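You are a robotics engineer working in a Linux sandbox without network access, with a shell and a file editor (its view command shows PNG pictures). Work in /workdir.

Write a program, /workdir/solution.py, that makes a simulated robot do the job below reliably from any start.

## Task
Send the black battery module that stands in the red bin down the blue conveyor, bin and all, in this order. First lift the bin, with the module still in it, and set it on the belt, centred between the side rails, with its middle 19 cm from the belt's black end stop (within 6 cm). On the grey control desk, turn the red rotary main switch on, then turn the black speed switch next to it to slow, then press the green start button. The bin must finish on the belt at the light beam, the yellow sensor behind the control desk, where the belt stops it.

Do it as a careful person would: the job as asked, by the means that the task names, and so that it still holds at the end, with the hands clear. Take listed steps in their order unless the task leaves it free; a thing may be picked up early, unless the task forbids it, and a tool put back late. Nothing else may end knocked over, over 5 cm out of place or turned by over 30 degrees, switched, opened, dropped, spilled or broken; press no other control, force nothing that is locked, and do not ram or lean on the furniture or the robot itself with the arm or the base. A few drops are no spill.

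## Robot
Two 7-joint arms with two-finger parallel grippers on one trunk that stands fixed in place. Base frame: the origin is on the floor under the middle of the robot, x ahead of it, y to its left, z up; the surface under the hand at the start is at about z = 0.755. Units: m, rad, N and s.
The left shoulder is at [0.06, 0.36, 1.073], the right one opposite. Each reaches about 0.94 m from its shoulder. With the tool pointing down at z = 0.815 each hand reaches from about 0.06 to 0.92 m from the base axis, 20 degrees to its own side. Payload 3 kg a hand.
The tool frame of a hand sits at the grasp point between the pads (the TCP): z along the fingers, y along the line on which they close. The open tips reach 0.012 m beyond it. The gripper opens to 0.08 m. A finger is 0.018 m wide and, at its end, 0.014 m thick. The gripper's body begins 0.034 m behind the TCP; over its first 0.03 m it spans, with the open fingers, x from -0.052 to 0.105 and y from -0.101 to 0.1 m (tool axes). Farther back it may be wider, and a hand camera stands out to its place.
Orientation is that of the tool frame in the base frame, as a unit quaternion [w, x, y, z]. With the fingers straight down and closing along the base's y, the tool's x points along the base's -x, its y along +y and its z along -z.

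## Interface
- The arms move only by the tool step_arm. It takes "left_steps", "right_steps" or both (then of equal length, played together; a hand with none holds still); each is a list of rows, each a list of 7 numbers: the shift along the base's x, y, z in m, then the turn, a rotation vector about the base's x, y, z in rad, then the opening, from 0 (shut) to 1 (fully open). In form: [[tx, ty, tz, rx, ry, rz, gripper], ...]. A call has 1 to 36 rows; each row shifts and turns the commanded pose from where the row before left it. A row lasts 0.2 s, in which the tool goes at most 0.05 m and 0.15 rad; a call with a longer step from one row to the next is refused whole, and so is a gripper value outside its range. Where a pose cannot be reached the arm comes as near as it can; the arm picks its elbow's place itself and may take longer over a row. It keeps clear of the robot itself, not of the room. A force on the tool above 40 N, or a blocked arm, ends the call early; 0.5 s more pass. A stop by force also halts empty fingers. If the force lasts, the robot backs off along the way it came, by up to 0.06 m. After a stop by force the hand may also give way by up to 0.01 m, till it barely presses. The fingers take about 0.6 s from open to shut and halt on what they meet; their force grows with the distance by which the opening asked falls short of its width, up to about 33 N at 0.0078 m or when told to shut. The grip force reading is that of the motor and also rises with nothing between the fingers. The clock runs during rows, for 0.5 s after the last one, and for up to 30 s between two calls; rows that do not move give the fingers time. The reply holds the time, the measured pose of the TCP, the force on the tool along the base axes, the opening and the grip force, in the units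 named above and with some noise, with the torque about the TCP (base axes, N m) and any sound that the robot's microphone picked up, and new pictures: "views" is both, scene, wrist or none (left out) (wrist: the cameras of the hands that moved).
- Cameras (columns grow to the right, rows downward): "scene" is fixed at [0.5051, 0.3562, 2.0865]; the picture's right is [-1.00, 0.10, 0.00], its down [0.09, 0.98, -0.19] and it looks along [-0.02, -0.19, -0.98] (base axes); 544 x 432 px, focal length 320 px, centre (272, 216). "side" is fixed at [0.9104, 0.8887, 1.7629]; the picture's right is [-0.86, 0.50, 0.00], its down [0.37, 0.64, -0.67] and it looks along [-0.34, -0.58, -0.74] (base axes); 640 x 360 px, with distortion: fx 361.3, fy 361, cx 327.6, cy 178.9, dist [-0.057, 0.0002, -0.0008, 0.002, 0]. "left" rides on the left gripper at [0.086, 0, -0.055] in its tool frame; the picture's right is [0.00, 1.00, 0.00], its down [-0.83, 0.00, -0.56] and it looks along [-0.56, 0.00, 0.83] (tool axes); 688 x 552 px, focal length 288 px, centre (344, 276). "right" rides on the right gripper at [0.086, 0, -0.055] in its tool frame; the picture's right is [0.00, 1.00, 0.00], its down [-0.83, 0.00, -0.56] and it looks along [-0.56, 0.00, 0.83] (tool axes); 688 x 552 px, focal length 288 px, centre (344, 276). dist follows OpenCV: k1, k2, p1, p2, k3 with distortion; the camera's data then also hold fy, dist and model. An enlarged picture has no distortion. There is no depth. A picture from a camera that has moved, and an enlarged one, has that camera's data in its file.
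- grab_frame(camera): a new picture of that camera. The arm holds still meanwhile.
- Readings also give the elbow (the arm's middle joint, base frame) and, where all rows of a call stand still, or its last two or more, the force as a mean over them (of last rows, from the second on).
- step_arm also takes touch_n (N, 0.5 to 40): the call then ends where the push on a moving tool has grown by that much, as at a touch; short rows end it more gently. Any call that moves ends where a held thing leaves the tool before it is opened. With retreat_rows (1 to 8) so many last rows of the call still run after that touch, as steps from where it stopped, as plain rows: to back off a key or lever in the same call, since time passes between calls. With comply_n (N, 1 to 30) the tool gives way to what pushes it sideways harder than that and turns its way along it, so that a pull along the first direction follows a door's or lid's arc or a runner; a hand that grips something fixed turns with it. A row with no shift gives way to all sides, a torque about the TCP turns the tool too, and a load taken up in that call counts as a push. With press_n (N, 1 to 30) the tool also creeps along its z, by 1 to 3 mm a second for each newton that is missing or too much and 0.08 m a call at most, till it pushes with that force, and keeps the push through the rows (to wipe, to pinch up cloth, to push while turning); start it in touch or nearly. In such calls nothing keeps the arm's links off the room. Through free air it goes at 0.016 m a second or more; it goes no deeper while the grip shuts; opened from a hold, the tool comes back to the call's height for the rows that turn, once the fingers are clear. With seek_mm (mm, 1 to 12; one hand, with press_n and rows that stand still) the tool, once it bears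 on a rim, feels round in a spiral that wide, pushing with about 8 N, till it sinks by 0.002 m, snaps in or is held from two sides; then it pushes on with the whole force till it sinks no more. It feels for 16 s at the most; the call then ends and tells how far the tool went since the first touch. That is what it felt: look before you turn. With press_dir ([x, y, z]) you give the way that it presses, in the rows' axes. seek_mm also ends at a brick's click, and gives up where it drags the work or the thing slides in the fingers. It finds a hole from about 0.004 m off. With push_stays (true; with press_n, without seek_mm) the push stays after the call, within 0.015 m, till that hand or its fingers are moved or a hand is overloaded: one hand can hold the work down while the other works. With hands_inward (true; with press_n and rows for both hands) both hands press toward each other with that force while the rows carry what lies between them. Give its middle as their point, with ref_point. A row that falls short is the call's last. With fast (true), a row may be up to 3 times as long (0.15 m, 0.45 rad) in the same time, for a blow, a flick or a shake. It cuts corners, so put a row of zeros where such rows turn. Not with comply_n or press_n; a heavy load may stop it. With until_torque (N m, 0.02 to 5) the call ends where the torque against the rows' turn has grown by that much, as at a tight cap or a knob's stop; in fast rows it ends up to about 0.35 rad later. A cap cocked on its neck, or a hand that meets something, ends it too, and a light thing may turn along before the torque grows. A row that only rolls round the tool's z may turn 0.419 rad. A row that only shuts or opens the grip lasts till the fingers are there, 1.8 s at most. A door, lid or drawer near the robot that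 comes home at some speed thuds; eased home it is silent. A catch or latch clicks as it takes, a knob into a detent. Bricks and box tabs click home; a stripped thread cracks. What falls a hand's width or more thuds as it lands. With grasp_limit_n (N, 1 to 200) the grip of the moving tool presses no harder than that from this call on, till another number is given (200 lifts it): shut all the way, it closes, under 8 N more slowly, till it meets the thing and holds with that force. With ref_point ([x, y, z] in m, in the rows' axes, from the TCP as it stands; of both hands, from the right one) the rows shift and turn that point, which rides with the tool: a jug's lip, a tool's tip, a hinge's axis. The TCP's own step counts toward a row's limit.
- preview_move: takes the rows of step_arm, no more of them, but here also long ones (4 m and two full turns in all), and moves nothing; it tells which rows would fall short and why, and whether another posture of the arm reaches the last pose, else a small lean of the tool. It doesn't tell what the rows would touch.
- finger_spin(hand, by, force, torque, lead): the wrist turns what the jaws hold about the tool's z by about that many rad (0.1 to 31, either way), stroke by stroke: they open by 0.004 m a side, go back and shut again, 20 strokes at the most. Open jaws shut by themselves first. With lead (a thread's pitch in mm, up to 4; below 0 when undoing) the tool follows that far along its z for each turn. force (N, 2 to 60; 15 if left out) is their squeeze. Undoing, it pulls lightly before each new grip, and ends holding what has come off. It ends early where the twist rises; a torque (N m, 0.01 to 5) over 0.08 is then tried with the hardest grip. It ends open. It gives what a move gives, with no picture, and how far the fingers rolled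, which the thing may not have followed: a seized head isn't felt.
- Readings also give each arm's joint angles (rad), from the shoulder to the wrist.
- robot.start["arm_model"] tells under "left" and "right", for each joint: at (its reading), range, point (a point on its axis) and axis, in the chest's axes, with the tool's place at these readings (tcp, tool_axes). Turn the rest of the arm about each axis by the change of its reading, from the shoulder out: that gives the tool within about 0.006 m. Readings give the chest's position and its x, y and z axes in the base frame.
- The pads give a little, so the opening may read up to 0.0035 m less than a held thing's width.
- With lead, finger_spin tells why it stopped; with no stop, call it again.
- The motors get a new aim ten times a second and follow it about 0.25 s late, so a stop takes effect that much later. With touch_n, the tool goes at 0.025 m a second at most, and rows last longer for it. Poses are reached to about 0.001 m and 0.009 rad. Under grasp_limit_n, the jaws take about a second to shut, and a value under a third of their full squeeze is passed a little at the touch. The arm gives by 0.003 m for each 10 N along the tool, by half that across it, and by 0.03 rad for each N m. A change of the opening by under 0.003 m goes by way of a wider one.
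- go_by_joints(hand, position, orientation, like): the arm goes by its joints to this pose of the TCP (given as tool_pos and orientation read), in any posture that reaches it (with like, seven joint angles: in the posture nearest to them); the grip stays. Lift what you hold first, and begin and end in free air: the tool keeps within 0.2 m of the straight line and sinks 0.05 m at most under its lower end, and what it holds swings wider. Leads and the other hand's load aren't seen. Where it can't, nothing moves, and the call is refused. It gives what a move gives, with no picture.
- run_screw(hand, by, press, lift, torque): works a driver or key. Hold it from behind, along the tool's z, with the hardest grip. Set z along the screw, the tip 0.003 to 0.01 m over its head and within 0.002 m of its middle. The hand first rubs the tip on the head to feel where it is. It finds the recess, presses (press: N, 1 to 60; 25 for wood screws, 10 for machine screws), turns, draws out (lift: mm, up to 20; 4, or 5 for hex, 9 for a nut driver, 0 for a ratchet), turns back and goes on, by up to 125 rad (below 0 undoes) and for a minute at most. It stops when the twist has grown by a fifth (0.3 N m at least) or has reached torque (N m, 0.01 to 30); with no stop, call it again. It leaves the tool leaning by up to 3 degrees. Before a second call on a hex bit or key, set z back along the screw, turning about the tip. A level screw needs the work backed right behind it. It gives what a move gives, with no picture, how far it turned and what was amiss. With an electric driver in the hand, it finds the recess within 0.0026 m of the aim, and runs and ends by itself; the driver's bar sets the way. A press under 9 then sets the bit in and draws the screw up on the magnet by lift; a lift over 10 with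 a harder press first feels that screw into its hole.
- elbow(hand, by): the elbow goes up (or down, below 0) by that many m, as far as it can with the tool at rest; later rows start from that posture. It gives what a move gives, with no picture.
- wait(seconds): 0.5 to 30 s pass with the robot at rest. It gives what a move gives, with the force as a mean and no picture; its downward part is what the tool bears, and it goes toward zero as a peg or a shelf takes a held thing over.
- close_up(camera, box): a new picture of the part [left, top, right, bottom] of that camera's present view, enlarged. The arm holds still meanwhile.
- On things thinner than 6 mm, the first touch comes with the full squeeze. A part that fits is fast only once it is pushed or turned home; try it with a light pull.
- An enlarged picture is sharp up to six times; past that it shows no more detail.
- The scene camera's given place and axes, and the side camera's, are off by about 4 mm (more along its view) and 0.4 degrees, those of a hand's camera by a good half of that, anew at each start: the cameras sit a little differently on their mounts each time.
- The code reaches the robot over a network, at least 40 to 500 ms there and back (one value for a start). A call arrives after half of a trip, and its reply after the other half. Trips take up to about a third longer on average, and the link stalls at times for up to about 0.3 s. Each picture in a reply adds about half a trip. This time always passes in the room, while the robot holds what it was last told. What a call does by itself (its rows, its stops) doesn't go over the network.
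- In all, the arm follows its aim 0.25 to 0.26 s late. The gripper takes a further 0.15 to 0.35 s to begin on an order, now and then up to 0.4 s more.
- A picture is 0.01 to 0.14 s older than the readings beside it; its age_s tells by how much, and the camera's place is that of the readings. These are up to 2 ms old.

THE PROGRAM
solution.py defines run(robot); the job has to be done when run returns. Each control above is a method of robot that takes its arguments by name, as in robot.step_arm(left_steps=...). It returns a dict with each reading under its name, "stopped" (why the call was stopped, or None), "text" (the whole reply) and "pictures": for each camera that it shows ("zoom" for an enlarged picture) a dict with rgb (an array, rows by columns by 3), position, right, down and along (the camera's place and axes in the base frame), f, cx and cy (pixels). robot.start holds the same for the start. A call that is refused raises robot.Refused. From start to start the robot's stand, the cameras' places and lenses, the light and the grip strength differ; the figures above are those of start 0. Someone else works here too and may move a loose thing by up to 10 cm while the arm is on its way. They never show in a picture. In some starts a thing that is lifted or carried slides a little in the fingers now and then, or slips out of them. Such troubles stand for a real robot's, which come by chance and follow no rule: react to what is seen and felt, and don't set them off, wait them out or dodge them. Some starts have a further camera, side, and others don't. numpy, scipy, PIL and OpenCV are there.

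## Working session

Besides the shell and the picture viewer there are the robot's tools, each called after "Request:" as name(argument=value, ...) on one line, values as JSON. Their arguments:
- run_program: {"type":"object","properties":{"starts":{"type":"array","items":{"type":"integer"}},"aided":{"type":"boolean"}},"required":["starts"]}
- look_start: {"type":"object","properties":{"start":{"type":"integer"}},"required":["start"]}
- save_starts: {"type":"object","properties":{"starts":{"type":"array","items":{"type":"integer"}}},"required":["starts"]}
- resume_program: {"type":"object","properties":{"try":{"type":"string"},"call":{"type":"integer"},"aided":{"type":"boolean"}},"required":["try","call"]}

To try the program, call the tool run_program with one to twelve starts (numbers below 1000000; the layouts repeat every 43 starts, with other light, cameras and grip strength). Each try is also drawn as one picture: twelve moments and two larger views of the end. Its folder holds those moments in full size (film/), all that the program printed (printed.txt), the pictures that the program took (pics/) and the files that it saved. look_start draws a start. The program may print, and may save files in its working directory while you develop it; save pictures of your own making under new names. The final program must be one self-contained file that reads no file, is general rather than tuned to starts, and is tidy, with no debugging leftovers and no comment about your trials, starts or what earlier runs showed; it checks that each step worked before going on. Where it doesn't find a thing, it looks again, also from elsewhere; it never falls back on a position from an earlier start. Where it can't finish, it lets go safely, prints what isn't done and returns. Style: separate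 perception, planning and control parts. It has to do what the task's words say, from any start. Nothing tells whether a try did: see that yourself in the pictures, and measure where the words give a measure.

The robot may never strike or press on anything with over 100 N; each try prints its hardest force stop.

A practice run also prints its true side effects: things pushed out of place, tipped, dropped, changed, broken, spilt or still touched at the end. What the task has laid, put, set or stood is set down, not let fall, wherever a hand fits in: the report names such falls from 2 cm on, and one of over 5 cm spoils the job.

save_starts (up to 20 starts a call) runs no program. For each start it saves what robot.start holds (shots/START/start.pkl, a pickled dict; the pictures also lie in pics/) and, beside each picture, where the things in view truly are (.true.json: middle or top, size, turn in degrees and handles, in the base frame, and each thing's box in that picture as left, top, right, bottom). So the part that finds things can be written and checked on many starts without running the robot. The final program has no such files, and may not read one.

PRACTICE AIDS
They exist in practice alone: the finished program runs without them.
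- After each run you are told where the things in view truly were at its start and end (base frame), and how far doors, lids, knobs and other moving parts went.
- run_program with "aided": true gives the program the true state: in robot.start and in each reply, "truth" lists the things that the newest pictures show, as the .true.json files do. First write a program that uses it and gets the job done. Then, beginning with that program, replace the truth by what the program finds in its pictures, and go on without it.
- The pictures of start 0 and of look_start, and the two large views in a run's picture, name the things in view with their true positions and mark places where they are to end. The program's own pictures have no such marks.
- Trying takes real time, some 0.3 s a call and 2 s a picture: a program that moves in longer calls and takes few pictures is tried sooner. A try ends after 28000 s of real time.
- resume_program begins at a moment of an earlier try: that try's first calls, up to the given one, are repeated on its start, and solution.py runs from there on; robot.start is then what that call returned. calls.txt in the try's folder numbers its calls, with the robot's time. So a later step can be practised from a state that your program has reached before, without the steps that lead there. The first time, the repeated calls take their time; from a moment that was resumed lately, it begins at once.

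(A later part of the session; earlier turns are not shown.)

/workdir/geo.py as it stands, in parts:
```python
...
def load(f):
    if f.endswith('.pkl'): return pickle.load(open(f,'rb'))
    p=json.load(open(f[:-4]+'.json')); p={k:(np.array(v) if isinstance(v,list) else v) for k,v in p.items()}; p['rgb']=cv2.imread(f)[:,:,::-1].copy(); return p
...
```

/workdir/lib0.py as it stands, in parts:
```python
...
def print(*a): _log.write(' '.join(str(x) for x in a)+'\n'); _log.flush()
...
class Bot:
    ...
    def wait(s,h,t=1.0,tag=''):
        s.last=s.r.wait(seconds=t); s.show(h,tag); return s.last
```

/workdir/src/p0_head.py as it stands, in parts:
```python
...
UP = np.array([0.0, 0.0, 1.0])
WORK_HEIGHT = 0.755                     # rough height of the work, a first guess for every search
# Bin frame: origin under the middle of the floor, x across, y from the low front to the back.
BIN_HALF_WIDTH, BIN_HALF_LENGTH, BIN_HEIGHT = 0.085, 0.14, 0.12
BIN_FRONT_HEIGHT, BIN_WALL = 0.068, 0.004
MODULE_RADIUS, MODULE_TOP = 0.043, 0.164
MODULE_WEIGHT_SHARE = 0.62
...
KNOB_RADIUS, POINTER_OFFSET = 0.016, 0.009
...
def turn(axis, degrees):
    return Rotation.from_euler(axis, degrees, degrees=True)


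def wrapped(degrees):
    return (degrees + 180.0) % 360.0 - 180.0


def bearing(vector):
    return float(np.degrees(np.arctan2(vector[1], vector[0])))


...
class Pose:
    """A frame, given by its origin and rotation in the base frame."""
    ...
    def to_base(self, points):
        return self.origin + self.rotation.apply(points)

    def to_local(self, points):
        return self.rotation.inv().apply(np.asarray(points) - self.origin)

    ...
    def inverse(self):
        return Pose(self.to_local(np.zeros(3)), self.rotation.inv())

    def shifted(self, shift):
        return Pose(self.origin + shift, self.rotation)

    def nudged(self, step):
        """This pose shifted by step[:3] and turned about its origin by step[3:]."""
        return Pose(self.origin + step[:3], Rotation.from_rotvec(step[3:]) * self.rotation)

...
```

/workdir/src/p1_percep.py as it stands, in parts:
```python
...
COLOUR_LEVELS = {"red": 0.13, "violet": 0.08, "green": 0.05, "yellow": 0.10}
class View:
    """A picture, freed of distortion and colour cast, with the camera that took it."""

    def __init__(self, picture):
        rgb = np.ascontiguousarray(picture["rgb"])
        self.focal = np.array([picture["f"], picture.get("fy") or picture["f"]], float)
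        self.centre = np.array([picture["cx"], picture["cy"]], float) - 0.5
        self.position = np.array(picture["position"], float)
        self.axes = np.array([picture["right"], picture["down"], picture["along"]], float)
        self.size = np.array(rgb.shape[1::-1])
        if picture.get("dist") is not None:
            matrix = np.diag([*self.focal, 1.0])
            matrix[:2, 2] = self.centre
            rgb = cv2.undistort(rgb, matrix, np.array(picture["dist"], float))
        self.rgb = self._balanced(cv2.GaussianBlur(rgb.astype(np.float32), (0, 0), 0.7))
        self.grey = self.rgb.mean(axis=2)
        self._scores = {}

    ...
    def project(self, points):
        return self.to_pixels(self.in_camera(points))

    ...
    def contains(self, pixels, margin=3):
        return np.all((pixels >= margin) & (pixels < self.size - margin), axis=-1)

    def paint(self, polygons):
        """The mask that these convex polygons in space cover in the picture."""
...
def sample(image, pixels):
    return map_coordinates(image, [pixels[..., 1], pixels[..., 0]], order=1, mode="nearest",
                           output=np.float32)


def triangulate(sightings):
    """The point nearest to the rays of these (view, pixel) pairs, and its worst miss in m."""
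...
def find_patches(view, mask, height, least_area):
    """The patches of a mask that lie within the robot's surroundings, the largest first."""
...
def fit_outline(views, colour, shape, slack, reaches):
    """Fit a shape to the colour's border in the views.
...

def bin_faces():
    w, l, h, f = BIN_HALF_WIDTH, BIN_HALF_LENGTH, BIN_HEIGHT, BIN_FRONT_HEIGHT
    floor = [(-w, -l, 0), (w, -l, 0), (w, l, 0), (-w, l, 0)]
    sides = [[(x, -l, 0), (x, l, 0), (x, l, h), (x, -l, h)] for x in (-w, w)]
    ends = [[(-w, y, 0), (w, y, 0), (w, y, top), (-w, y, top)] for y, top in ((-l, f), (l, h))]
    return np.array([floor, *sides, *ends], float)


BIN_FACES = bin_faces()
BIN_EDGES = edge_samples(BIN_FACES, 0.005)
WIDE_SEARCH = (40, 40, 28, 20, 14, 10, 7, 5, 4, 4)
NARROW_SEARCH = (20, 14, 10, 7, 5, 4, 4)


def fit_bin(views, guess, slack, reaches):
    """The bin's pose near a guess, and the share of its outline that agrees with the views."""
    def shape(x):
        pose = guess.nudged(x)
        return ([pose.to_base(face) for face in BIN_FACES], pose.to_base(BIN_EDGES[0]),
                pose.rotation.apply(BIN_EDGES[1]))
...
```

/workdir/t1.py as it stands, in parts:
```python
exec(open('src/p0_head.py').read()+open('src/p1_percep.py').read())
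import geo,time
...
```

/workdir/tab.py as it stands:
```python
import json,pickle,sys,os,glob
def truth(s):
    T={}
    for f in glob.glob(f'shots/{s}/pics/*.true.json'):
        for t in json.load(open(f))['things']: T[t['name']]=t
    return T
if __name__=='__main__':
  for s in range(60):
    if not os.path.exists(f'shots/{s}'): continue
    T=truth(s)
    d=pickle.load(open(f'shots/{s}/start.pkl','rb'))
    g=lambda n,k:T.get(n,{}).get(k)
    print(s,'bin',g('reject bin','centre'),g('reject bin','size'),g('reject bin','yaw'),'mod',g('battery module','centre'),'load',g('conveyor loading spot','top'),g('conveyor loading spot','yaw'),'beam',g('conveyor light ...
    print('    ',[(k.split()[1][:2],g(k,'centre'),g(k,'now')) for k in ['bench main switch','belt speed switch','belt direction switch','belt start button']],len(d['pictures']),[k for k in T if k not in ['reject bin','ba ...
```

View /workdir/pics/g.png

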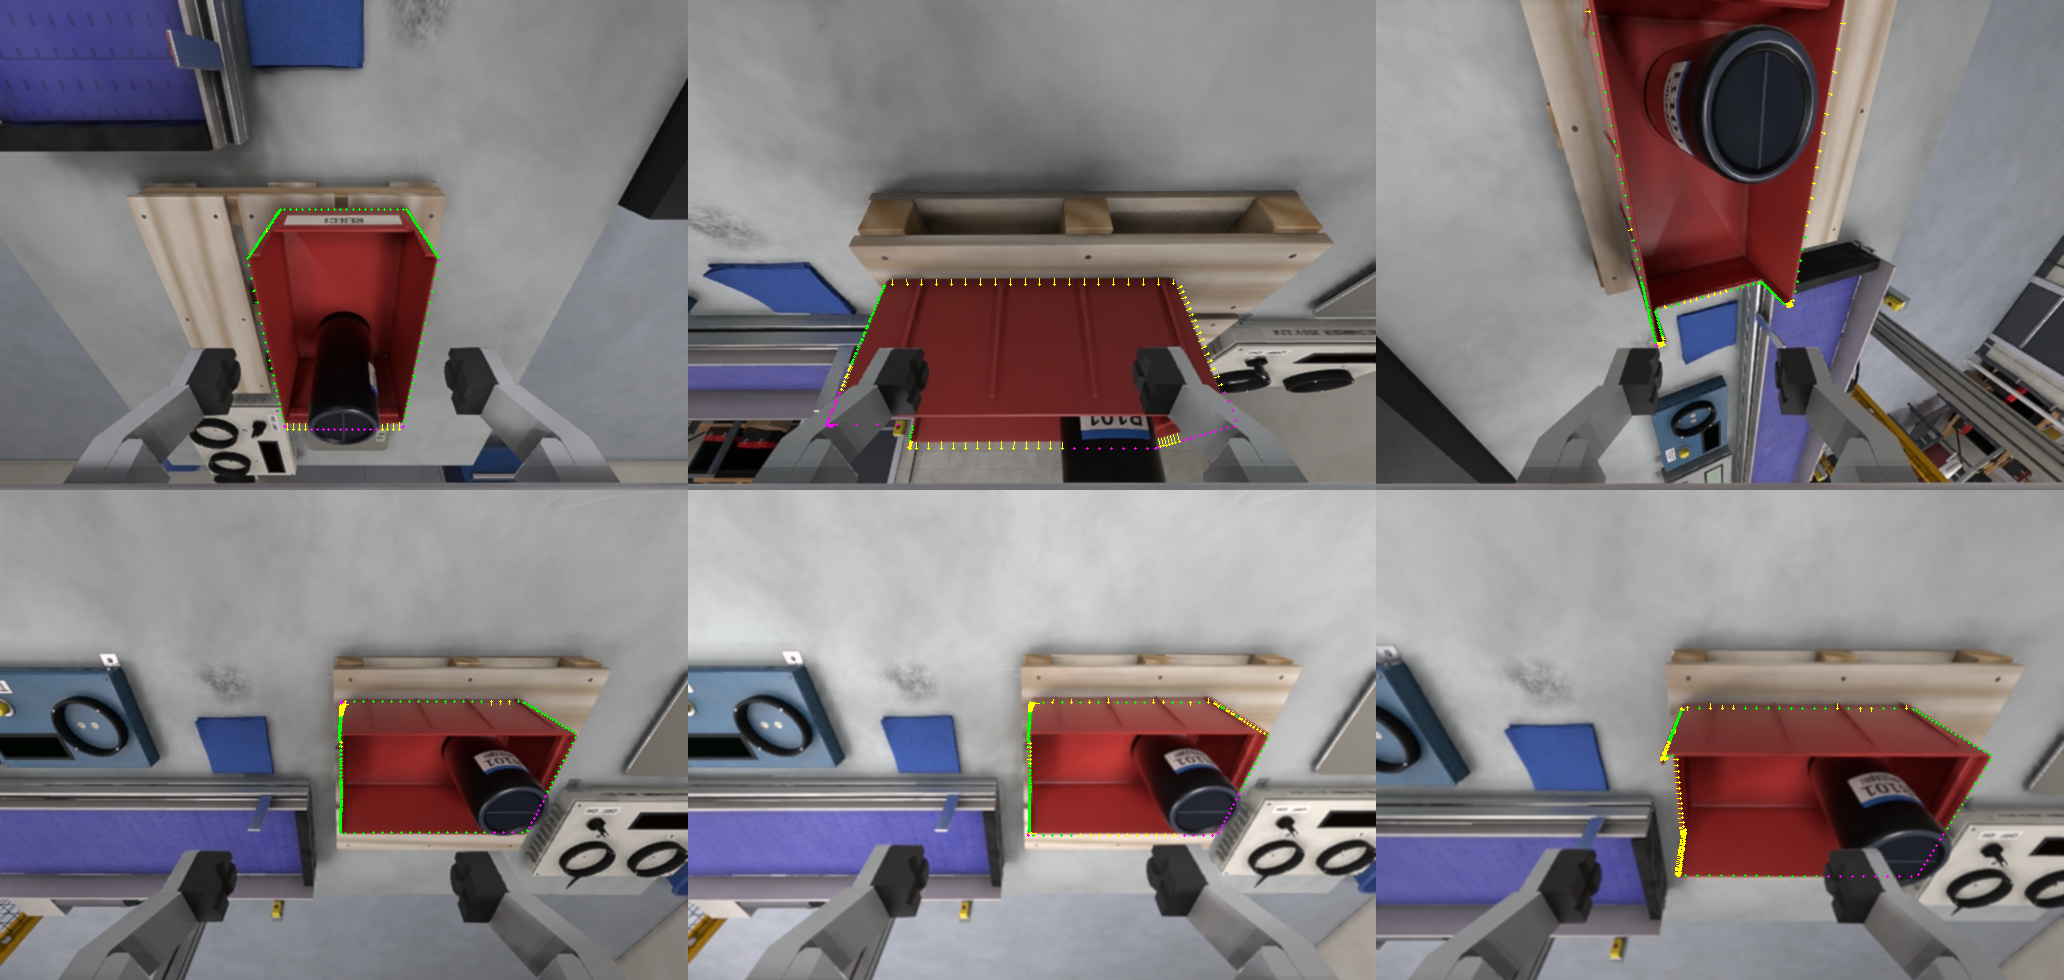

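```bash
cd /workdir; python - <<'EOF'
import re
s=open('src/p0_head.py').read()
s=s.replace('''BIN_HALF_WIDTH, BIN_HALF_LENGTH, BIN_HEIGHT = 0.085, 0.14, 0.12
BIN_FRONT_HEIGHT, BIN_WALL = 0.068, 0.004
''','''BIN_RIM = (0.0825, 0.1385, 0.119)       # half width, half length and height at the rim
BIN_FOOT = (0.076, 0.136, 0.0)
BIN_FRONT_HEIGHT, BIN_CORNER_POST = 0.064, 0.010
''')
open('src/p0_head.py','w').write(s)
s=open('src/p1_percep.py').read()
a=s.index('def bin_faces'); b=s.index('BIN_FACES =')
s=s[:a]+'''def bin_faces():
    def corner(side, end, height, inset=0.0):
        x, y, z = np.add(BIN_FOOT, np.subtract(BIN_RIM, BIN_FOOT) * height / BIN_RIM[2])
        return side * (x - inset), end * y, z

    rim, front, post = BIN_RIM[2], BIN_FRONT_HEIGHT, BIN_CORNER_POST
    faces = [[corner(-1, -1, 0), corner(1, -1, 0), corner(1, 1, 0), corner(-1, 1, 0)]]
    for end, top in ((-1, front), (1, rim)):
        faces.append([corner(-1, end, 0), corner(1, end, 0),
                      corner(1, end, top), corner(-1, end, top)])
    for side in (-1, 1):
        faces.append([corner(side, -1, 0), corner(side, 1, 0),
                      corner(side, 1, rim), corner(side, -1, rim)])
        faces.append([corner(side, -1, front), corner(side, -1, front, post),
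                      corner(side, -1, rim, post), corner(side, -1, rim)])
    return np.array(faces)


'''+s[b:]
s+='''def spot_bin(view):
    """A rough pose of the red bin, from any camera."""
    for patch in find_patches(view, view.mask("red"), WORK_HEIGHT + 0.7 * BIN_RIM[2], 0.006):
        if patch.length < 0.5:
            return Pose(patch.centre * [1, 1, 0] + WORK_HEIGHT * UP, turn("z", patch.direction - 90))
    return None


def measure_bin(view, last=None):
    """The pose of the standing bin in a near view, or None if no pose explains the picture."""
    guesses = [] if last is None else [last]
    rough = spot_bin(view)
    if rough is not None:
        guesses += [Pose(rough.origin, turn("z", by) * rough.rotation) for by in (0, 180)]
    best, best_agreement = None, 0.5
    for guess in guesses:
        pose, _ = fit_bin([view], guess, (0.05, 0.05, 0.01, 0.01, 0.01, 0.3), WIDE_SEARCH)
        pose, agreement = fit_bin([view], pose, (0.03, 0.03, 0.03, 0.1, 0.1, 0.1), NARROW_SEARCH)
        if agreement > best_agreement and pose.tilt < 25 and explains_red(view, pose):
            best, best_agreement = pose, agreement
    return best


def explains_red(view, pose):
    """Whether the bin at this pose covers the large red area of the picture."""
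    cover = cv2.dilate(view.paint([pose.to_base(face) for face in BIN_FACES]), np.ones((9, 9)))
    red = view.mask("red")
    return (red & cover).sum() > 0.93 * red.sum()


def module_surface(place, heights):
    """Points on the side of the module that stands at this place of the bin's floor."""
    angles = np.linspace(0, 2 * np.pi, 32, endpoint=False)
    ring = place + MODULE_RADIUS * np.column_stack([np.cos(angles), np.sin(angles)])
    return np.vstack([np.column_stack([ring, np.full(len(ring), z)]) for z in heights])


def find_module(view, bin_pose):
    """Where the module stands on the bin's floor, or None if it isn't seen standing there."""
    cover = view.paint([bin_pose.to_base(face) for face in BIN_FACES])
    evidence = cover * np.clip(1 - view.score("red") / COLOUR_LEVELS["red"], -0.5, 0.5) * 2

    def match(place):
        corners = view.project(bin_pose.to_base(module_surface(place, (0.004, MODULE_TOP))))
        hull = cv2.convexHull(np.round(corners).astype(np.int32))
        left, top = np.clip(hull.min(axis=(0, 1)), 0, view.size - 1)
        right, bottom = np.clip(hull.max(axis=(0, 1)) + 1, (left + 1, top + 1), view.size)
        inside = cv2.fillConvexPoly(np.zeros((bottom - top, right - left), np.uint8),
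                                    hull - np.int32([left, top]), 1)
        window = np.s_[top:bottom, left:right]
        return (evidence[window] * inside).sum(), (cover[window] & inside).sum()

    room = np.subtract(BIN_RIM[:2], MODULE_RADIUS)
    best, span = np.zeros(2), room
    for step in (0.01, 0.003, 0.001):
        xs, ys = (np.arange(-half, half + 1e-6, step) for half in span)
        places = [np.clip(best + (x, y), -room, room) for x in xs for y in ys]
        best, span = max(places, key=lambda place: match(place)[0]), (step, step)
    dark, area = match(best)
    return best if dark > 0.5 * area > 0 else None


# ---- The conveyor

@dataclass
class Belt:
    """The belt's frame has its origin in the middle of the end stop's foot; it runs towards -y."""
    pose: Pose
    half_width: float


def stop_is_black(view, belt):
    """Whether a black band closes the belt at its origin."""
    across = np.linspace(-0.6, 0.6, 9) * belt.half_width

    def grey(along):
        pixels = view.project(belt.pose.to_base([(x, along, 0.0) for x in across]))
        return np.median(sample(view.grey, pixels)) if view.contains(pixels).all() else np.nan

    beyond = np.array([grey(along) for along in np.arange(0.0, 0.04, 0.004)])
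    return bool(np.any(beyond < 0.65 * grey(-0.06)))


def spot_belt(view):
    """A rough frame of the blue belt, from any camera that sees its end stop."""
    mask = cv2.morphologyEx(view.mask("violet"), cv2.MORPH_OPEN, np.ones((5, 5)))
    for patch in find_patches(view, mask, WORK_HEIGHT, 0.03):
        if not 0.12 < patch.width < 0.4:
            continue
        for direction in (patch.direction, patch.direction + 180):
            rotation = turn("z", direction - 90)
            end = patch.centre + rotation.apply([0, patch.length / 2, 0])
            belt = Belt(Pose(end, rotation), patch.width / 2)
            if stop_is_black(view, belt):
                return belt
    return None


def measure_belt(views, guess):
    """The belt's frame and width, from views at different heights above its end."""
    along, across = np.linspace(-0.45, -0.02, 60), np.linspace(-0.8, 0.8, 30)
    edges = np.array([(side, y, 0) for side in (-1, 1) for y in along] + [(x, 0, 0) for x in across])
    directions = np.array([(0.0, 1.0, 0.0)] * 2 * len(along) + [(1.0, 0.0, 0.0)] * len(across))
    sheet = np.array([(-1, 0, 0), (1, 0, 0), (1, -1, 0), (-1, -1, 0)])

    def belt_at(x):
        return Belt(guess.pose.nudged([*x[:3], 0, 0, x[3]]), guess.half_width + x[4])

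    def shape(x):
        belt = belt_at(x)
        stretch = np.array([belt.half_width, 1, 1])
        return ([belt.pose.to_base(sheet * stretch)], belt.pose.to_base(edges * stretch),
                belt.pose.rotation.apply(directions))

    x, agreement = fit_outline(views, "violet", shape, (0.05, 0.05, 0.05, 0.1, 0.03), WIDE_SEARCH)
    belt = belt_at(x)
    return belt if agreement > 0.6 and all(stop_is_black(view, belt) for view in views) else None


def spot_sensor(view, belt, desk_middle):
    """How far along the belt (its y) the yellow sensor behind the desk stands."""
    desk = belt.pose.to_local(desk_middle)
    places = [belt.pose.to_local(patch.centre)
              for patch in find_patches(view, view.mask("yellow"), belt.pose.origin[2] + 0.06, 3e-5)
              if patch.length < 0.08]
    behind = [y for x, y, _ in places
              if 0 < -np.sign(desk[0]) * x - belt.half_width < 0.1 and abs(y - desk[1]) < 0.25]
    return min(behind, key=lambda y: abs(y - desk[1]), default=None)


# ---- The control desk

@dataclass
class Desk:
    """The tops of the three controls, and the bearing of 'away from the operator'."""
    main_switch: np.ndarray
    speed_switch: np.ndarray
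    start_button: np.ndarray

    @property
    def ahead(self):
        return bearing(self.start_button - self.main_switch) - 90.0

    @property
    def middle(self):
        return (self.main_switch + self.start_button) / 2


def small_patches(view, mask, height):
    """Patches of about the size of a knob or a button."""
    return [patch for patch in find_patches(view, mask, height, 1e-4) if patch.length < 0.07]


def spot_desk(view, height=WORK_HEIGHT + 0.02):
    """The row of controls that leads from a red knob over black ones to a green button."""
    dark = (view.rgb.max(axis=2) < 0.5 * np.median(view.grey)).astype(np.uint8)
    blacks = small_patches(view, dark & (1 - view.mask("red")), height)
    best, best_count = None, 1
    for green in small_patches(view, view.mask("green"), height):
        for red in small_patches(view, view.mask("red"), height):
            length = np.linalg.norm(green.centre - red.centre)
            row = Pose(red.centre, turn("z", bearing(green.centre - red.centre)))
            between = sorted((x, index) for index, black in enumerate(blacks)
                             for x, y, _ in [row.to_local(black.centre)]
                             if 0.035 < x < length - 0.03 and abs(y) < 0.012)
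            if length < 0.5 and len(between) > best_count and between[0][0] < 0.1:
                best = Desk(red.centre, blacks[between[0][1]].centre, green.centre)
                best_count = len(between)
    return best


def top_view(view, image, centre, half_size, grain):
    """A square of the level plane through centre; columns run along x and rows along y."""
    offsets = np.arange(-half_size, half_size + 1) * grain
    xs, ys = np.meshgrid(offsets, offsets)
    return sample(image, view.project(centre + np.dstack([xs, ys, np.zeros_like(xs)])))


def knob_template(angle, half_size, grain):
    """A knob from above with its pointer at this bearing, and the weight of each of its pixels."""
    offsets = np.arange(-half_size, half_size + 1) * grain
    xs, ys = np.meshgrid(offsets, offsets)
    cos, sin = np.cos(np.radians(angle)), np.sin(np.radians(angle))
    along, across = xs * cos + ys * sin, abs(ys * cos - xs * sin)
    pointer = (across < 0.0012) & (along > 0.0015) & (along < KNOB_RADIUS)
    bar = (across < 0.004) & (abs(along) < KNOB_RADIUS + 0.001)
    weight = bar | (np.hypot(xs, ys) < 0.7 * KNOB_RADIUS)
    return cv2.GaussianBlur(pointer.astype(np.float32), (0, 0), 1.2), weight.astype(np.float32)


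def read_knob(view, guess):
    """The middle of a knob's top near the guess and the bearing of its white pointer, or None."""
    grain, half_size, reach = 0.0005, 38, 24
    whiteness = top_view(view, view.rgb.min(axis=2), guess, half_size + reach, grain)

    def match(angle):
        template, weight = knob_template(angle, half_size, grain)
        scores = cv2.matchTemplate(whiteness, template, cv2.TM_CCOEFF_NORMED, mask=weight)
        _, score, _, place = cv2.minMaxLoc(np.nan_to_num(scores, posinf=0.0, neginf=0.0))
        return score, angle, place

    _, rough, _ = max(match(angle) for angle in range(0, 360, 6))
    score, angle, place = max(match(angle) for angle in range(rough - 5, rough + 6))
    if score < 0.55:
        return None
    return guess + np.append(np.subtract(place, reach) * grain, 0.0), wrapped(angle)


def read_button(view, guess):
    """The middle of the green button's top near the guess, or None."""
    green = top_view(view, view.score("green"), guess, 60, 0.0005)
    rows, columns = np.nonzero(green > max(0.5 * green.max(), COLOUR_LEVELS["green"]))
    if len(rows) < 400:
        return None
    return guess + np.array([columns.mean() - 60, rows.mean() - 60, 0.0]) * 0.0005


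'''
open('src/p1_percep.py','w').write(s)
EOF
cat > t3.py <<'EOF'
from t1 import *
import pickle
from tab import truth
E={}
for s in range(60):
    st=pickle.load(open(f'shots/{s}/start.pkl','rb')); T=truth(s)
    dy=T['reject bin']['centre'][1]-0.6
    for cam in ('scene','side','left','right'):
        v=View(st['pictures'][cam])
        b=spot_bin(v); E.setdefault((cam,'bin'),[]).append(None if b is None else [*(b.origin[:2]-[.58,.6+dy]),wrapped(2*b.yaw)/2/1000,s])
        b=spot_belt(v); E.setdefault((cam,'belt'),[]).append(None if b is None else [*(b.pose.origin[:2]-[.835,.37+dy]),b.pose.yaw/1000,s])
        d=spot_desk(v); E.setdefault((cam,'desk'),[]).append(None if d is None else [np.linalg.norm(a[:2]-[.505,y+dy]) for a,y in((d.main_switch,-.54),(d.speed_switch,-.47),(d.start_button,-.26))]+[s])
        u=spot_sensor(v,Belt(Pose(np.array([.835,.37+dy,.76]),Rotation.identity()),.115),np.array([.505,-.4+dy,.77])); E.setdefault((cam,'sensor'),[]).append(None if u is None else [u+.37+.47,0,0,s])
        if cam=='left':
            b=measure_bin(v); E.setdefault((cam,'binfit'),[]).append(None if b is None else [*(b.origin-[.58,.6+dy,.771]),s]); E.setdefault((cam,'binang'),[]).append(None if b is None else [*np.degrees(b.rotation.as_rotvec())/1000,s])
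            m=b and find_module(v,b); E.setdefault((cam,'mod'),[]).append(None if m is None else [m[0],m[1]-.07,0,s])
        if cam=='right':
            k=read_knob(v,np.array([.505,-.54+dy,.783])); E.setdefault((cam,'main'),[]).append(None if k is None else [*(k[0][:2]-[.505,-.54+dy]),(k[1]-45)/1000,s])
            k=read_knob(v,np.array([.505,-.47+dy,.783])); E.setdefault((cam,'speed'),[]).append(None if k is None else [*(k[0][:2]-[.505,-.47+dy]),(k[1]+45)/1000,s])
for k,v in sorted(E.items()):
    a=np.array([x for x in v if x is not None])
    if len(a): print(k,len(a),'mean',(a[:,:3].mean(0)*1000).round(1),'sd',(a[:,:3].std(0)*1000).round(1),'max',(abs(a[:,:3]).max(0)*1000).round(1),a[abs(a[:,:3]).argmax(0),3].astype(int),[i for i,x in enumerate(v) if x is None] if len(a)>50 else '')
EOF
time python t3.py
```

```text
('left', 'belt') 50 mean [ 13.  -15.2   0.1] sd [ 5.5 55.9  0.3] max [ 30.9 186.1   1.2] [58 22  0] 
('left', 'bin') 44 mean [22.7 -6.2 -8.9] sd [ 8.2 65.7 20.6] max [ 47.  174.3  56.3] [15 24 24] 
('left', 'binang') 37 mean [-0.7  0.1 -0.9] sd [0.8 0.9 0.4] max [2.  2.5 1.8] [30 52 21] 
('left', 'binfit') 37 mean [-0.6 -1.8  0.5] sd [3.2 2.2 3.3] max [7.3 6.7 6.6] [52  4 52] 
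('left', 'desk') 5 mean [18.6  9.1  9.3] sd [12.8  3.3  3.1] max [35.7 13.5 12.6] [45 33 45] 
('left', 'mod') 16 mean [26.3 25.5  0. ] sd [5.6 0.  0. ] max [37.5 25.5  0. ] [0 0 0] 
('left', 'sensor') 11 mean [24.7  0.   0. ] sd [125.1   0.    0. ] max [261.6   0.    0. ] [52  6  6] 
('right', 'belt') 22 mean [  19.7 -670.7   40.8] sd [  3.7 250.6  92.9] max [  27.3 1111.9  180. ] [16 40 23] 
('right', 'desk') 60 mean [6.2 4.3 8.2] sd [2.4 1.8 2.5] max [11.2  7.7 14.9] [46 40 59] []
('right', 'main') 27 mean [-0.2  0.4 -3.4] sd [2.2 1.7 1.9] max [5.  4.5 7. ] [34  1 28] 
('right', 'sensor') 52 mean [-20.9   0.    0. ] sd [3.4 0.  0. ] max [31.6  0.   0. ] [15  0  0] [8, 13, 14, 18, 24, 30, 45, 47]
('right', 'speed') 59 mean [-0.6  0.4  4. ] sd [2.2 2.  3. ] max [ 5.  4. 11.] [34  1  2] [12]
('scene', 'belt') 60 mean [2.3 7.4 0. ] sd [6.6 7.5 0.2] max [18.6 23.   0.5] [14 47 42] []
('scene', 'bin') 60 mean [-0.8 10.9 -0.1] sd [8.1 7.4 0.6] max [23.5 30.5  3.8] [55 47 55] []
('scene', 'desk') 60 mean [10.9 13.1 10. ] sd [6.1 6.9 5.1] max [25.7 31.  24.9] [57 57 57] []
('scene', 'sensor') 60 mean [-28.7   0.    0. ] sd [9.8 0.  0. ] max [48.  0.  0.] [3 0 0] []
('side', 'belt') 57 mean [-7.1  8.  -0. ] sd [11.8 23.5  0.1] max [36.4 48.9  0.4] [17 18  2] [10, 35, 55]
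('side', 'bin') 56 mean [-6.7 -1.5  4.1] sd [ 6.4 13.1 23.8] max [20.2 29.7 89.9] [54 18 14] [32, 34, 40, 47]
('side', 'desk') 36 mean [7.  8.1 7.3] sd [3.9 4.5 4.3] max [20.1 26.8 19.7] [55 55 55] 
('side', 'sensor') 47 mean [-32.8   0.    0. ] sd [21.3  0.   0. ] max [66.1  0.   0. ] [30  0  0] 
real	0m38.537s
user	0m39.262s
sys	0m0.433s
```

```bash
cd /workdir; python - <<'EOF'
s=open('src/p1_percep.py').read()
s=s.replace('''    cover = view.paint([bin_pose.to_base(face) for face in BIN_FACES])
    evidence =''','''    mouth = np.array([(-1, -1, 1), (1, -1, 1), (1, 1, 1), (-1, 1, 1)]) * BIN_RIM
    cover = bin_cover(view, bin_pose) & view.paint([bin_pose.to_base(mouth)])
    evidence =''')
s=s.replace('''def explains_red(view, pose):''','''def bin_cover(view, pose):
    return view.paint([pose.to_base(face) for face in BIN_FACES])


def explains_red(view, pose):''')
s=s.replace('''cv2.dilate(view.paint([pose.to_base(face) for face in BIN_FACES]), np.ones((9, 9)))''','''cv2.dilate(bin_cover(view, pose), np.ones((9, 9)))''')
s=s.replace('''    def __init__(self, picture):
        rgb = np.ascontiguousarray(picture["rgb"])''','''    def __init__(self, picture, last_row=None):
        rgb = np.ascontiguousarray(picture["rgb"][:last_row])''')
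a=s.index('    def grey(along):'); b=s.index('def spot_belt')
s=s[:a]+'''    def band(image, along):
        pixels = view.project(belt.pose.to_base([(x, along, 0.0) for x in across]))
        return np.median(sample(image, pixels)) if view.contains(pixels).all() else np.nan

    beyond = np.array([band(view.grey, along) for along in np.arange(0.0, 0.04, 0.004)])
    return bool(band(view.score("violet"), -0.03) > COLOUR_LEVELS["violet"]
                and np.any(beyond < 0.65 * band(view.grey, -0.06)))


'''+s[b:]
open('src/p1_percep.py','w').write(s)
EOF
cat > src/p2_plan.py <<'EOF'
# ----------------------------------------------------------------------------------------------
# Planning
# ----------------------------------------------------------------------------------------------

FINGERS_DOWN = Rotation.from_matrix(np.diag([-1.0, 1.0, -1.0]))

# A flat pinch on a wall can't bear the bin's leverage. The hand leans away from the bin, so that
# the wall is wedged between one fingertip and the root of the other finger, and it points its
# fingers towards the module, so that they hold near the balance point.
WEDGE_LEAN, WEDGE_PITCH, WEDGE_OPENING = 28.0, 15.0, 0.6
WEDGE = turn("x", WEDGE_PITCH) * turn("y", -WEDGE_LEAN) * turn("z", -90) * FINGERS_DOWN

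# Boxes of the hand in its tool frame, as (lowest corner, highest corner).
HAND_BOXES = np.array([
    [(-PALM_HALF_THICKNESS, -PALM_HALF_SPAN, -0.2), (PALM_HALF_THICKNESS, PALM_HALF_SPAN, -PALM_DEPTH)],
    [(-0.009, -0.04, -PALM_DEPTH), (0.009, 0.04, FINGER_TIP)],
    [(-0.052, -0.013, -0.2), (0.105, 0.013, -0.038)]])

CARRY_CLEARANCE = 0.02
CARRY_STEP = 0.06
# How far off the belt's middle line the bin may be (x) at each distance before the stop (y).
FUNNEL_Y, FUNNEL_X = (0.03, 0.10, 0.19), (0.0, 0.015, 0.05)


def fingers_down(heading):
    """The tool pointing down, its camera trailing behind this heading and looking along it."""
    return turn("z", heading) * FINGERS_DOWN


def facing_away(bin_pose):
    """The bin's frame, turned round if need be so that its x points away from the robot."""
    flip = 180 if abs(bin_pose.yaw) > 90 else 0
    return Pose(bin_pose.origin, bin_pose.rotation * turn("z", flip))


def hand_clearance(tool, points):
    """The least distance between the hand and these points."""
    local = tool.to_local(points)[:, None]
    outside = np.maximum(HAND_BOXES[:, 0] - local, local - HAND_BOXES[:, 1])
    return np.linalg.norm(np.maximum(outside, 0), axis=2).min()


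def plan_grasp(bin_pose, module):
    """The tool pose on the bin's near wall that is closest to the balance point and clear of the
    module, with the palm resting on the rim."""
    frame = facing_away(bin_pose)
    module = frame.to_local(bin_pose.to_base([*module, 0.0]))[:2]
    surface = module_surface(module, np.linspace(MODULE_TOP - 0.08, MODULE_TOP, 17))
    lean, pitch = np.radians([WEDGE_LEAN, WEDGE_PITCH])
    depth = PALM_DEPTH * np.cos(pitch) / np.cos(lean) - PALM_HALF_THICKNESS * np.sin(pitch)
    candidates = [Pose(np.array([-BIN_RIM[0] - 0.002, y, BIN_RIM[2] - depth]), WEDGE)
                  for y in np.arange(-0.11, 0.11, 0.002)]
    clear = [tool for tool in candidates if hand_clearance(tool, surface) > 0.003]
    balance = MODULE_WEIGHT_SHARE * module[1]
    return frame * min(clear or candidates[:1], key=lambda tool: abs(tool.origin[1] - balance))


def loading_pose(belt, bin_pose):
    """Where the bin is to stand on the belt, lengthwise, by the smaller turn."""
    flip = 180 if abs(wrapped(bin_pose.yaw - belt.pose.yaw)) > 90 else 0
    return belt.pose * Pose(np.array([0.0, -LOADING_DISTANCE, 0.0]), turn("z", flip))


def is_loaded(belt, bin_pose):
    error = loading_pose(belt, bin_pose).inverse() * bin_pose
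    return bool(np.all(abs(error.origin) < (0.01, 0.025, 0.012))
                and abs(error.yaw) < 4 and error.tilt < 4)


def plan_carry(belt, bin_pose):
    """Level poses of the lifted bin, a short step apart, that end above the loading place.

    The bin enters low over the end stop, lengthwise, and so passes between the rails and posts.
    """
    x, y, z = belt.pose.to_local(bin_pose.origin)
    over_stop = y > -BIN_RIM[1] - 0.015
    height = max(z, END_STOP_HEIGHT if over_stop else 0.0) + CARRY_CLEARANCE
    corners = [(x, y)]
    if abs(x) > FUNNEL_X[-1] + 0.01:
        y = max(y, FUNNEL_Y[-1])
    for station in [y] + [station for station in FUNNEL_Y[::-1] if station < y]:
        room = np.interp(station, FUNNEL_Y, FUNNEL_X)
        corners.append((np.clip(x, -room, room), station))
    corners = np.array(corners + [(0.0, -LOADING_DISTANCE)])
    places = [corners[0]]
    for a, b in zip(corners, corners[1:]):
        count = int(np.ceil(np.linalg.norm(b - a) / CARRY_STEP))
        places += [a + (b - a) * (k + 1) / count for k in range(count)]
    goal = loading_pose(belt, bin_pose)
    skew = wrapped(bin_pose.yaw - goal.yaw)
    return [Pose(belt.pose.to_base([*place, height]),
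                 turn("z", goal.yaw + np.sign(skew) * max(0.0, abs(skew) - 15.0 * k)))
            for k, place in enumerate(places + places[-1:])]


def search_places(side):
    """Camera places from which one hand overlooks its half of the workplace."""
    sign = 1 if side == "left" else -1
    return [np.array([x, sign * y, WORK_HEIGHT + 0.45])
            for x, y in ((0.4, 0.5), (0.4, 0.2), (0.55, 0.35), (0.3, 0.35), (0.4, 0.0))]


EOF
cat > src/p3_ctrl.py <<'EOF'
# ----------------------------------------------------------------------------------------------
# Control
# ----------------------------------------------------------------------------------------------

class Setback(Exception):
    """A step didn't work; the message says which."""


def attempt(times, step, *arguments):
    """Run a step again after a setback, this many times at most."""
    for left in reversed(range(times)):
        try:
            return step(*arguments)
        except Setback as setback:
            if not left:
                raise
            print(f"Trying again: {setback}.")


class Hand:
    """One arm with its gripper and camera."""

    def __init__(self, robot, side):
        self.robot, self.side = robot, side
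        self.reply = robot.start
        self.opening = min(1.0, self.gap / FULL_OPENING)
        self.home = self.pose
        self.camera = self.pose.to_local(robot.start["pictures"][side]["position"])

    def _reading(self, name):
        return self.reply[f"{self.side}_{name}"]

    @property
    def pose(self):
        return Pose(np.array(self._reading("tool_pos")),
                    Rotation.from_quat(np.roll(self._reading("orientation"), -1)))

    @property
    def gap(self):
        return self._reading("finger_gap")

    @property
    def load(self):
        """The weight that the hand bears; below zero it presses down."""
        return -self._reading("ft_force")[2]

    def _play(self, rows, **options):
        for first in range(0, len(rows), 36):
            steps = [[*map(float, row), self.opening] for row in rows[first:first + 36]]
            self.reply = self.robot.step_arm(**{f"{self.side}_steps": steps}, **options)
            if self.reply["stopped"]:
                return False
        return True

    def move(self, target, stride=0.04, swing=0.14, settle=0, **options):
        """Go straight to a pose, by at most stride (m) and swing (rad) a row; False if stopped."""
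        shift = target.origin - self.pose.origin
        spin = (target.rotation * self.pose.rotation.inv()).as_rotvec()
        count = int(max(np.linalg.norm(shift) / stride, np.linalg.norm(spin) / swing)) + 1
        rows = [np.concatenate([shift, spin]) / count] * count + [np.zeros(6)] * settle
        return self._play(rows, **options)

    def go(self, target, **options):
        """Move through free air and make sure of arriving."""
        if not self.move(target, **options) or np.linalg.norm(self.pose.origin - target.origin) > 0.015:
            raise Setback(f"the {self.side} hand didn't get to {target.origin.round(2)}")

    def rise_to(self, height):
        if self.pose.origin[2] < height - 0.005:
            self.move(self.pose.shifted((height - self.pose.origin[2]) * UP), stride=0.025)

    def travel(self, target):
        """Go to a pose by way of a height that clears everything on the table."""
        height = WORK_HEIGHT + 0.25
        if np.linalg.norm((target.origin - self.pose.origin)[:2]) > 0.02:
            self.rise_to(height)
            if target.origin[2] < height:
                self.go(target.shifted((height - target.origin[2]) * UP))
        self.go(target)

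    def grip(self, opening, **options):
        self.opening = opening
        self._play([np.zeros(6)] * 4, **options)

    def rest(self, seconds=0.5):
        self.reply = self.robot.wait(seconds=seconds)

    def with_camera_at(self, place, rotation):
        return Pose(place - rotation.apply(self.camera), rotation)

    def look(self, past_fingers=False):
        """A view from the hand's camera, cut off at the fingertips or else at the palm."""
        picture = self.robot.grab_frame(camera=self.side)["pictures"][self.side]
        edge = (PALM_HALF_THICKNESS, 0, -PALM_DEPTH) if past_fingers else (0.009, 0, FINGER_TIP)
        seen = self.pose.to_base(edge) - picture["position"]
        row = picture["cy"] + picture["f"] * (seen @ picture["down"]) / (seen @ picture["along"])
        return View(picture, int(row) - 12)


def search(hand, name, spot):
    """Look for a thing with the fixed cameras, then with the hand's camera from several places."""
    for camera in ("scene", "side"):
        if camera in hand.robot.start["pictures"]:
            found = spot(View(hand.robot.grab_frame(camera=camera)["pictures"][camera]))
            if found is not None:
                return found
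    for place in search_places(hand.side):
        hand.travel(hand.with_camera_at(place, fingers_down(0)))
        for view in (hand.look(), View(hand.robot.grab_frame(camera="scene")["pictures"]["scene"])):
            found = spot(view)
            if found is not None:
                return found
    raise Setback(f"the {name} wasn't found")


class Loader:
    """Sets the bin on the belt with the left hand."""

    def __init__(self, robot):
        self.hand = Hand(robot, "left")
        self.belt = None
        self.bin = None
        self.holding = False

    def load(self):
        attempt(3, self.find_belt)
        attempt(3, self.find_bin)
        attempt(8, self.place_bin)
        self.hand.travel(self.hand.home)

    def find_belt(self):
        if self.belt is not None:
            self.belt = None
            self.hand.travel(self.hand.with_camera_at(search_places("left")[0], fingers_down(0)))
        self.belt = search(self.hand, "belt", spot_belt)
        views = []
        for height in (0.42, 0.27):
            place = self.belt.pose.to_base([0.0, -0.04, height])
            self.hand.travel(self.hand.with_camera_at(place, self.belt.pose.rotation * WEDGE))
            views.append(self.hand.look())
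        belt = measure_belt(views, self.belt)
        if belt is None:
            raise Setback("the belt's end wasn't seen clearly")
        self.belt = belt

    def find_bin(self):
        """Look down into the bin, from where it was last known or else from where it is spotted."""
        rough = self.bin or search(self.hand, "bin", spot_bin)
        for _ in range(3):
            frame = facing_away(Pose(rough.origin, turn("z", rough.yaw)))
            place = frame.to_base([-0.03, 0.06, 0.36])
            self.hand.travel(self.hand.with_camera_at(place, frame.rotation * WEDGE))
            view = self.hand.look(past_fingers=True)
            self.bin = measure_bin(view, self.bin)
            if self.bin is not None and np.linalg.norm(self.bin.origin - rough.origin) < 0.05:
                return view
            rough = self.bin or spot_bin(view) or search(self.hand, "bin", spot_bin)
        self.bin = None
        raise Setback("the bin wasn't seen clearly")

    def place_bin(self):
        try:
            if self.bin is None:
                self.find_bin()
            if not is_loaded(self.belt, self.bin):
                self.carry(self.grasp())
        finally:
            self.let_go()
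            self.find_bin()
        if not is_loaded(self.belt, self.bin):
            raise Setback("the bin doesn't stand at the loading place")

    def approach(self):
        """Bring the open fingers above the bin's wall, following the bin if it is moved."""
        hand, module = self.hand, None
        view = hand.look(past_fingers=True)
        heights = [0.14, 0.065]
        for _ in range(8):
            seen = measure_bin(view, self.bin)
            if seen is None or np.linalg.norm(seen.origin - self.bin.origin) > 0.015:
                self.bin = seen or self.bin
                view, heights = self.find_bin(), [0.14, 0.065]
                continue
            self.bin = seen
            if heights:
                module = find_module(view, seen)
            if module is None:
                raise Setback("the module wasn't seen standing in the bin")
            grasp = plan_grasp(seen, module)
            if not heights:
                return grasp
            hand.go(grasp.shifted(heights.pop(0) * UP), stride=0.03)
            view = hand.look(past_fingers=True)
        raise Setback("the bin didn't stay in place")

    def grasp(self):
        """Wedge the near wall between the fingers; returns the bin's pose in the tool frame."""
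        hand = self.hand
        hand.grip(WEDGE_OPENING)
        grasp = self.approach()
        hand.go(grasp.shifted(0.06 * UP), stride=0.02)
        hand.move(grasp.shifted(-0.012 * UP), stride=0.005, touch_n=4)
        if abs(hand.pose.origin[2] - grasp.origin[2]) > 0.01:
            raise Setback("the palm didn't come to rest on the bin's rim")
        hand.grip(0.0)
        if not 0.005 < hand.gap < 0.022:
            raise Setback("the fingers didn't close on the bin's wall")
        self.holding = True
        return hand.pose.inverse() * self.bin

    def watch_hold(self, held):
        """The bin's present pose in the tool frame, by the hand's camera."""
        hand = self.hand
        if hand.gap < 0.004:
            self.holding = False
            raise Setback("the bin slipped out of the fingers")
        seen, agreement = fit_bin([hand.look(past_fingers=True)], hand.pose * held,
                                  (0.01, 0.01, 0.02, 0.15, 0.15, 0.1), WIDE_SEARCH)
        if agreement < 0.35:
            return held
        self.bin = seen
        return hand.pose.inverse() * seen

    def carry(self, held):
        """Lift the bin and take it to the loading place, keeping it level as it settles."""
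        hand = self.hand
        route = plan_carry(self.belt, self.bin)
        held = self.watch_hold(held)
        hand.move(hand.pose.shifted((route[0].origin[2] - self.bin.origin[2]) * UP), stride=0.004)
        for waypoint in route:
            held = self.watch_hold(held)
            if not hand.move(waypoint * held.inverse(), stride=0.015, swing=0.04):
                raise Setback("the carry was stopped")
            self.bin = hand.pose * held
        self.watch_hold(held)

    def let_go(self):
        """Lower the bin, if it is held, until its weight is off the hand; open and draw back."""
        hand = self.hand
        if self.holding:
            floor = hand.pose.origin[2] - 0.07
            hand.move(hand.pose.shifted(-0.06 * UP), stride=0.004, touch_n=8)
            hand.rest()
            while hand.load > 0.5 and hand.gap > 0.004 and hand.pose.origin[2] > floor:
                if not hand.move(hand.pose.shifted(-0.002 * UP), settle=3):
                    break
            self.holding = False
        hand.grip(WEDGE_OPENING)
        hand.rise_to(WORK_HEIGHT + 0.25)


class Operator:
    """Works the control desk with the right hand."""

    # Bearings of the pointers, counted from straight ahead, as the desk's labels give them.
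    MAIN_ON, SPEED_SLOW = -45.0, 45.0

    def __init__(self, robot):
        self.hand = Hand(robot, "right")
        self.desk = None

    def find_desk(self):
        """Find the controls and, from two places, their heights."""
        hand = self.hand
        rough = search(hand, "control desk", spot_desk)
        sightings = []
        for aside in (0.07, -0.07):
            place = rough.middle + turn("z", rough.ahead).apply([-0.04, aside, 0.27])
            hand.travel(hand.with_camera_at(place, fingers_down(rough.ahead)))
            view = hand.look()
            seen = spot_desk(view)
            if seen is None:
                raise Setback("the controls weren't seen clearly")
            sightings.append((view, seen))
        tops = []
        for name, read in (("main_switch", read_knob), ("speed_switch", read_knob),
                           ("start_button", read_button)):
            top, _ = triangulate([(view, view.project(getattr(seen, name))) for view, seen in sightings])
            for view, _ in sightings:
                pass
            tops.append(top)
        self.desk = Desk(*tops)
EOF
echo
```

```text
(no output)
```

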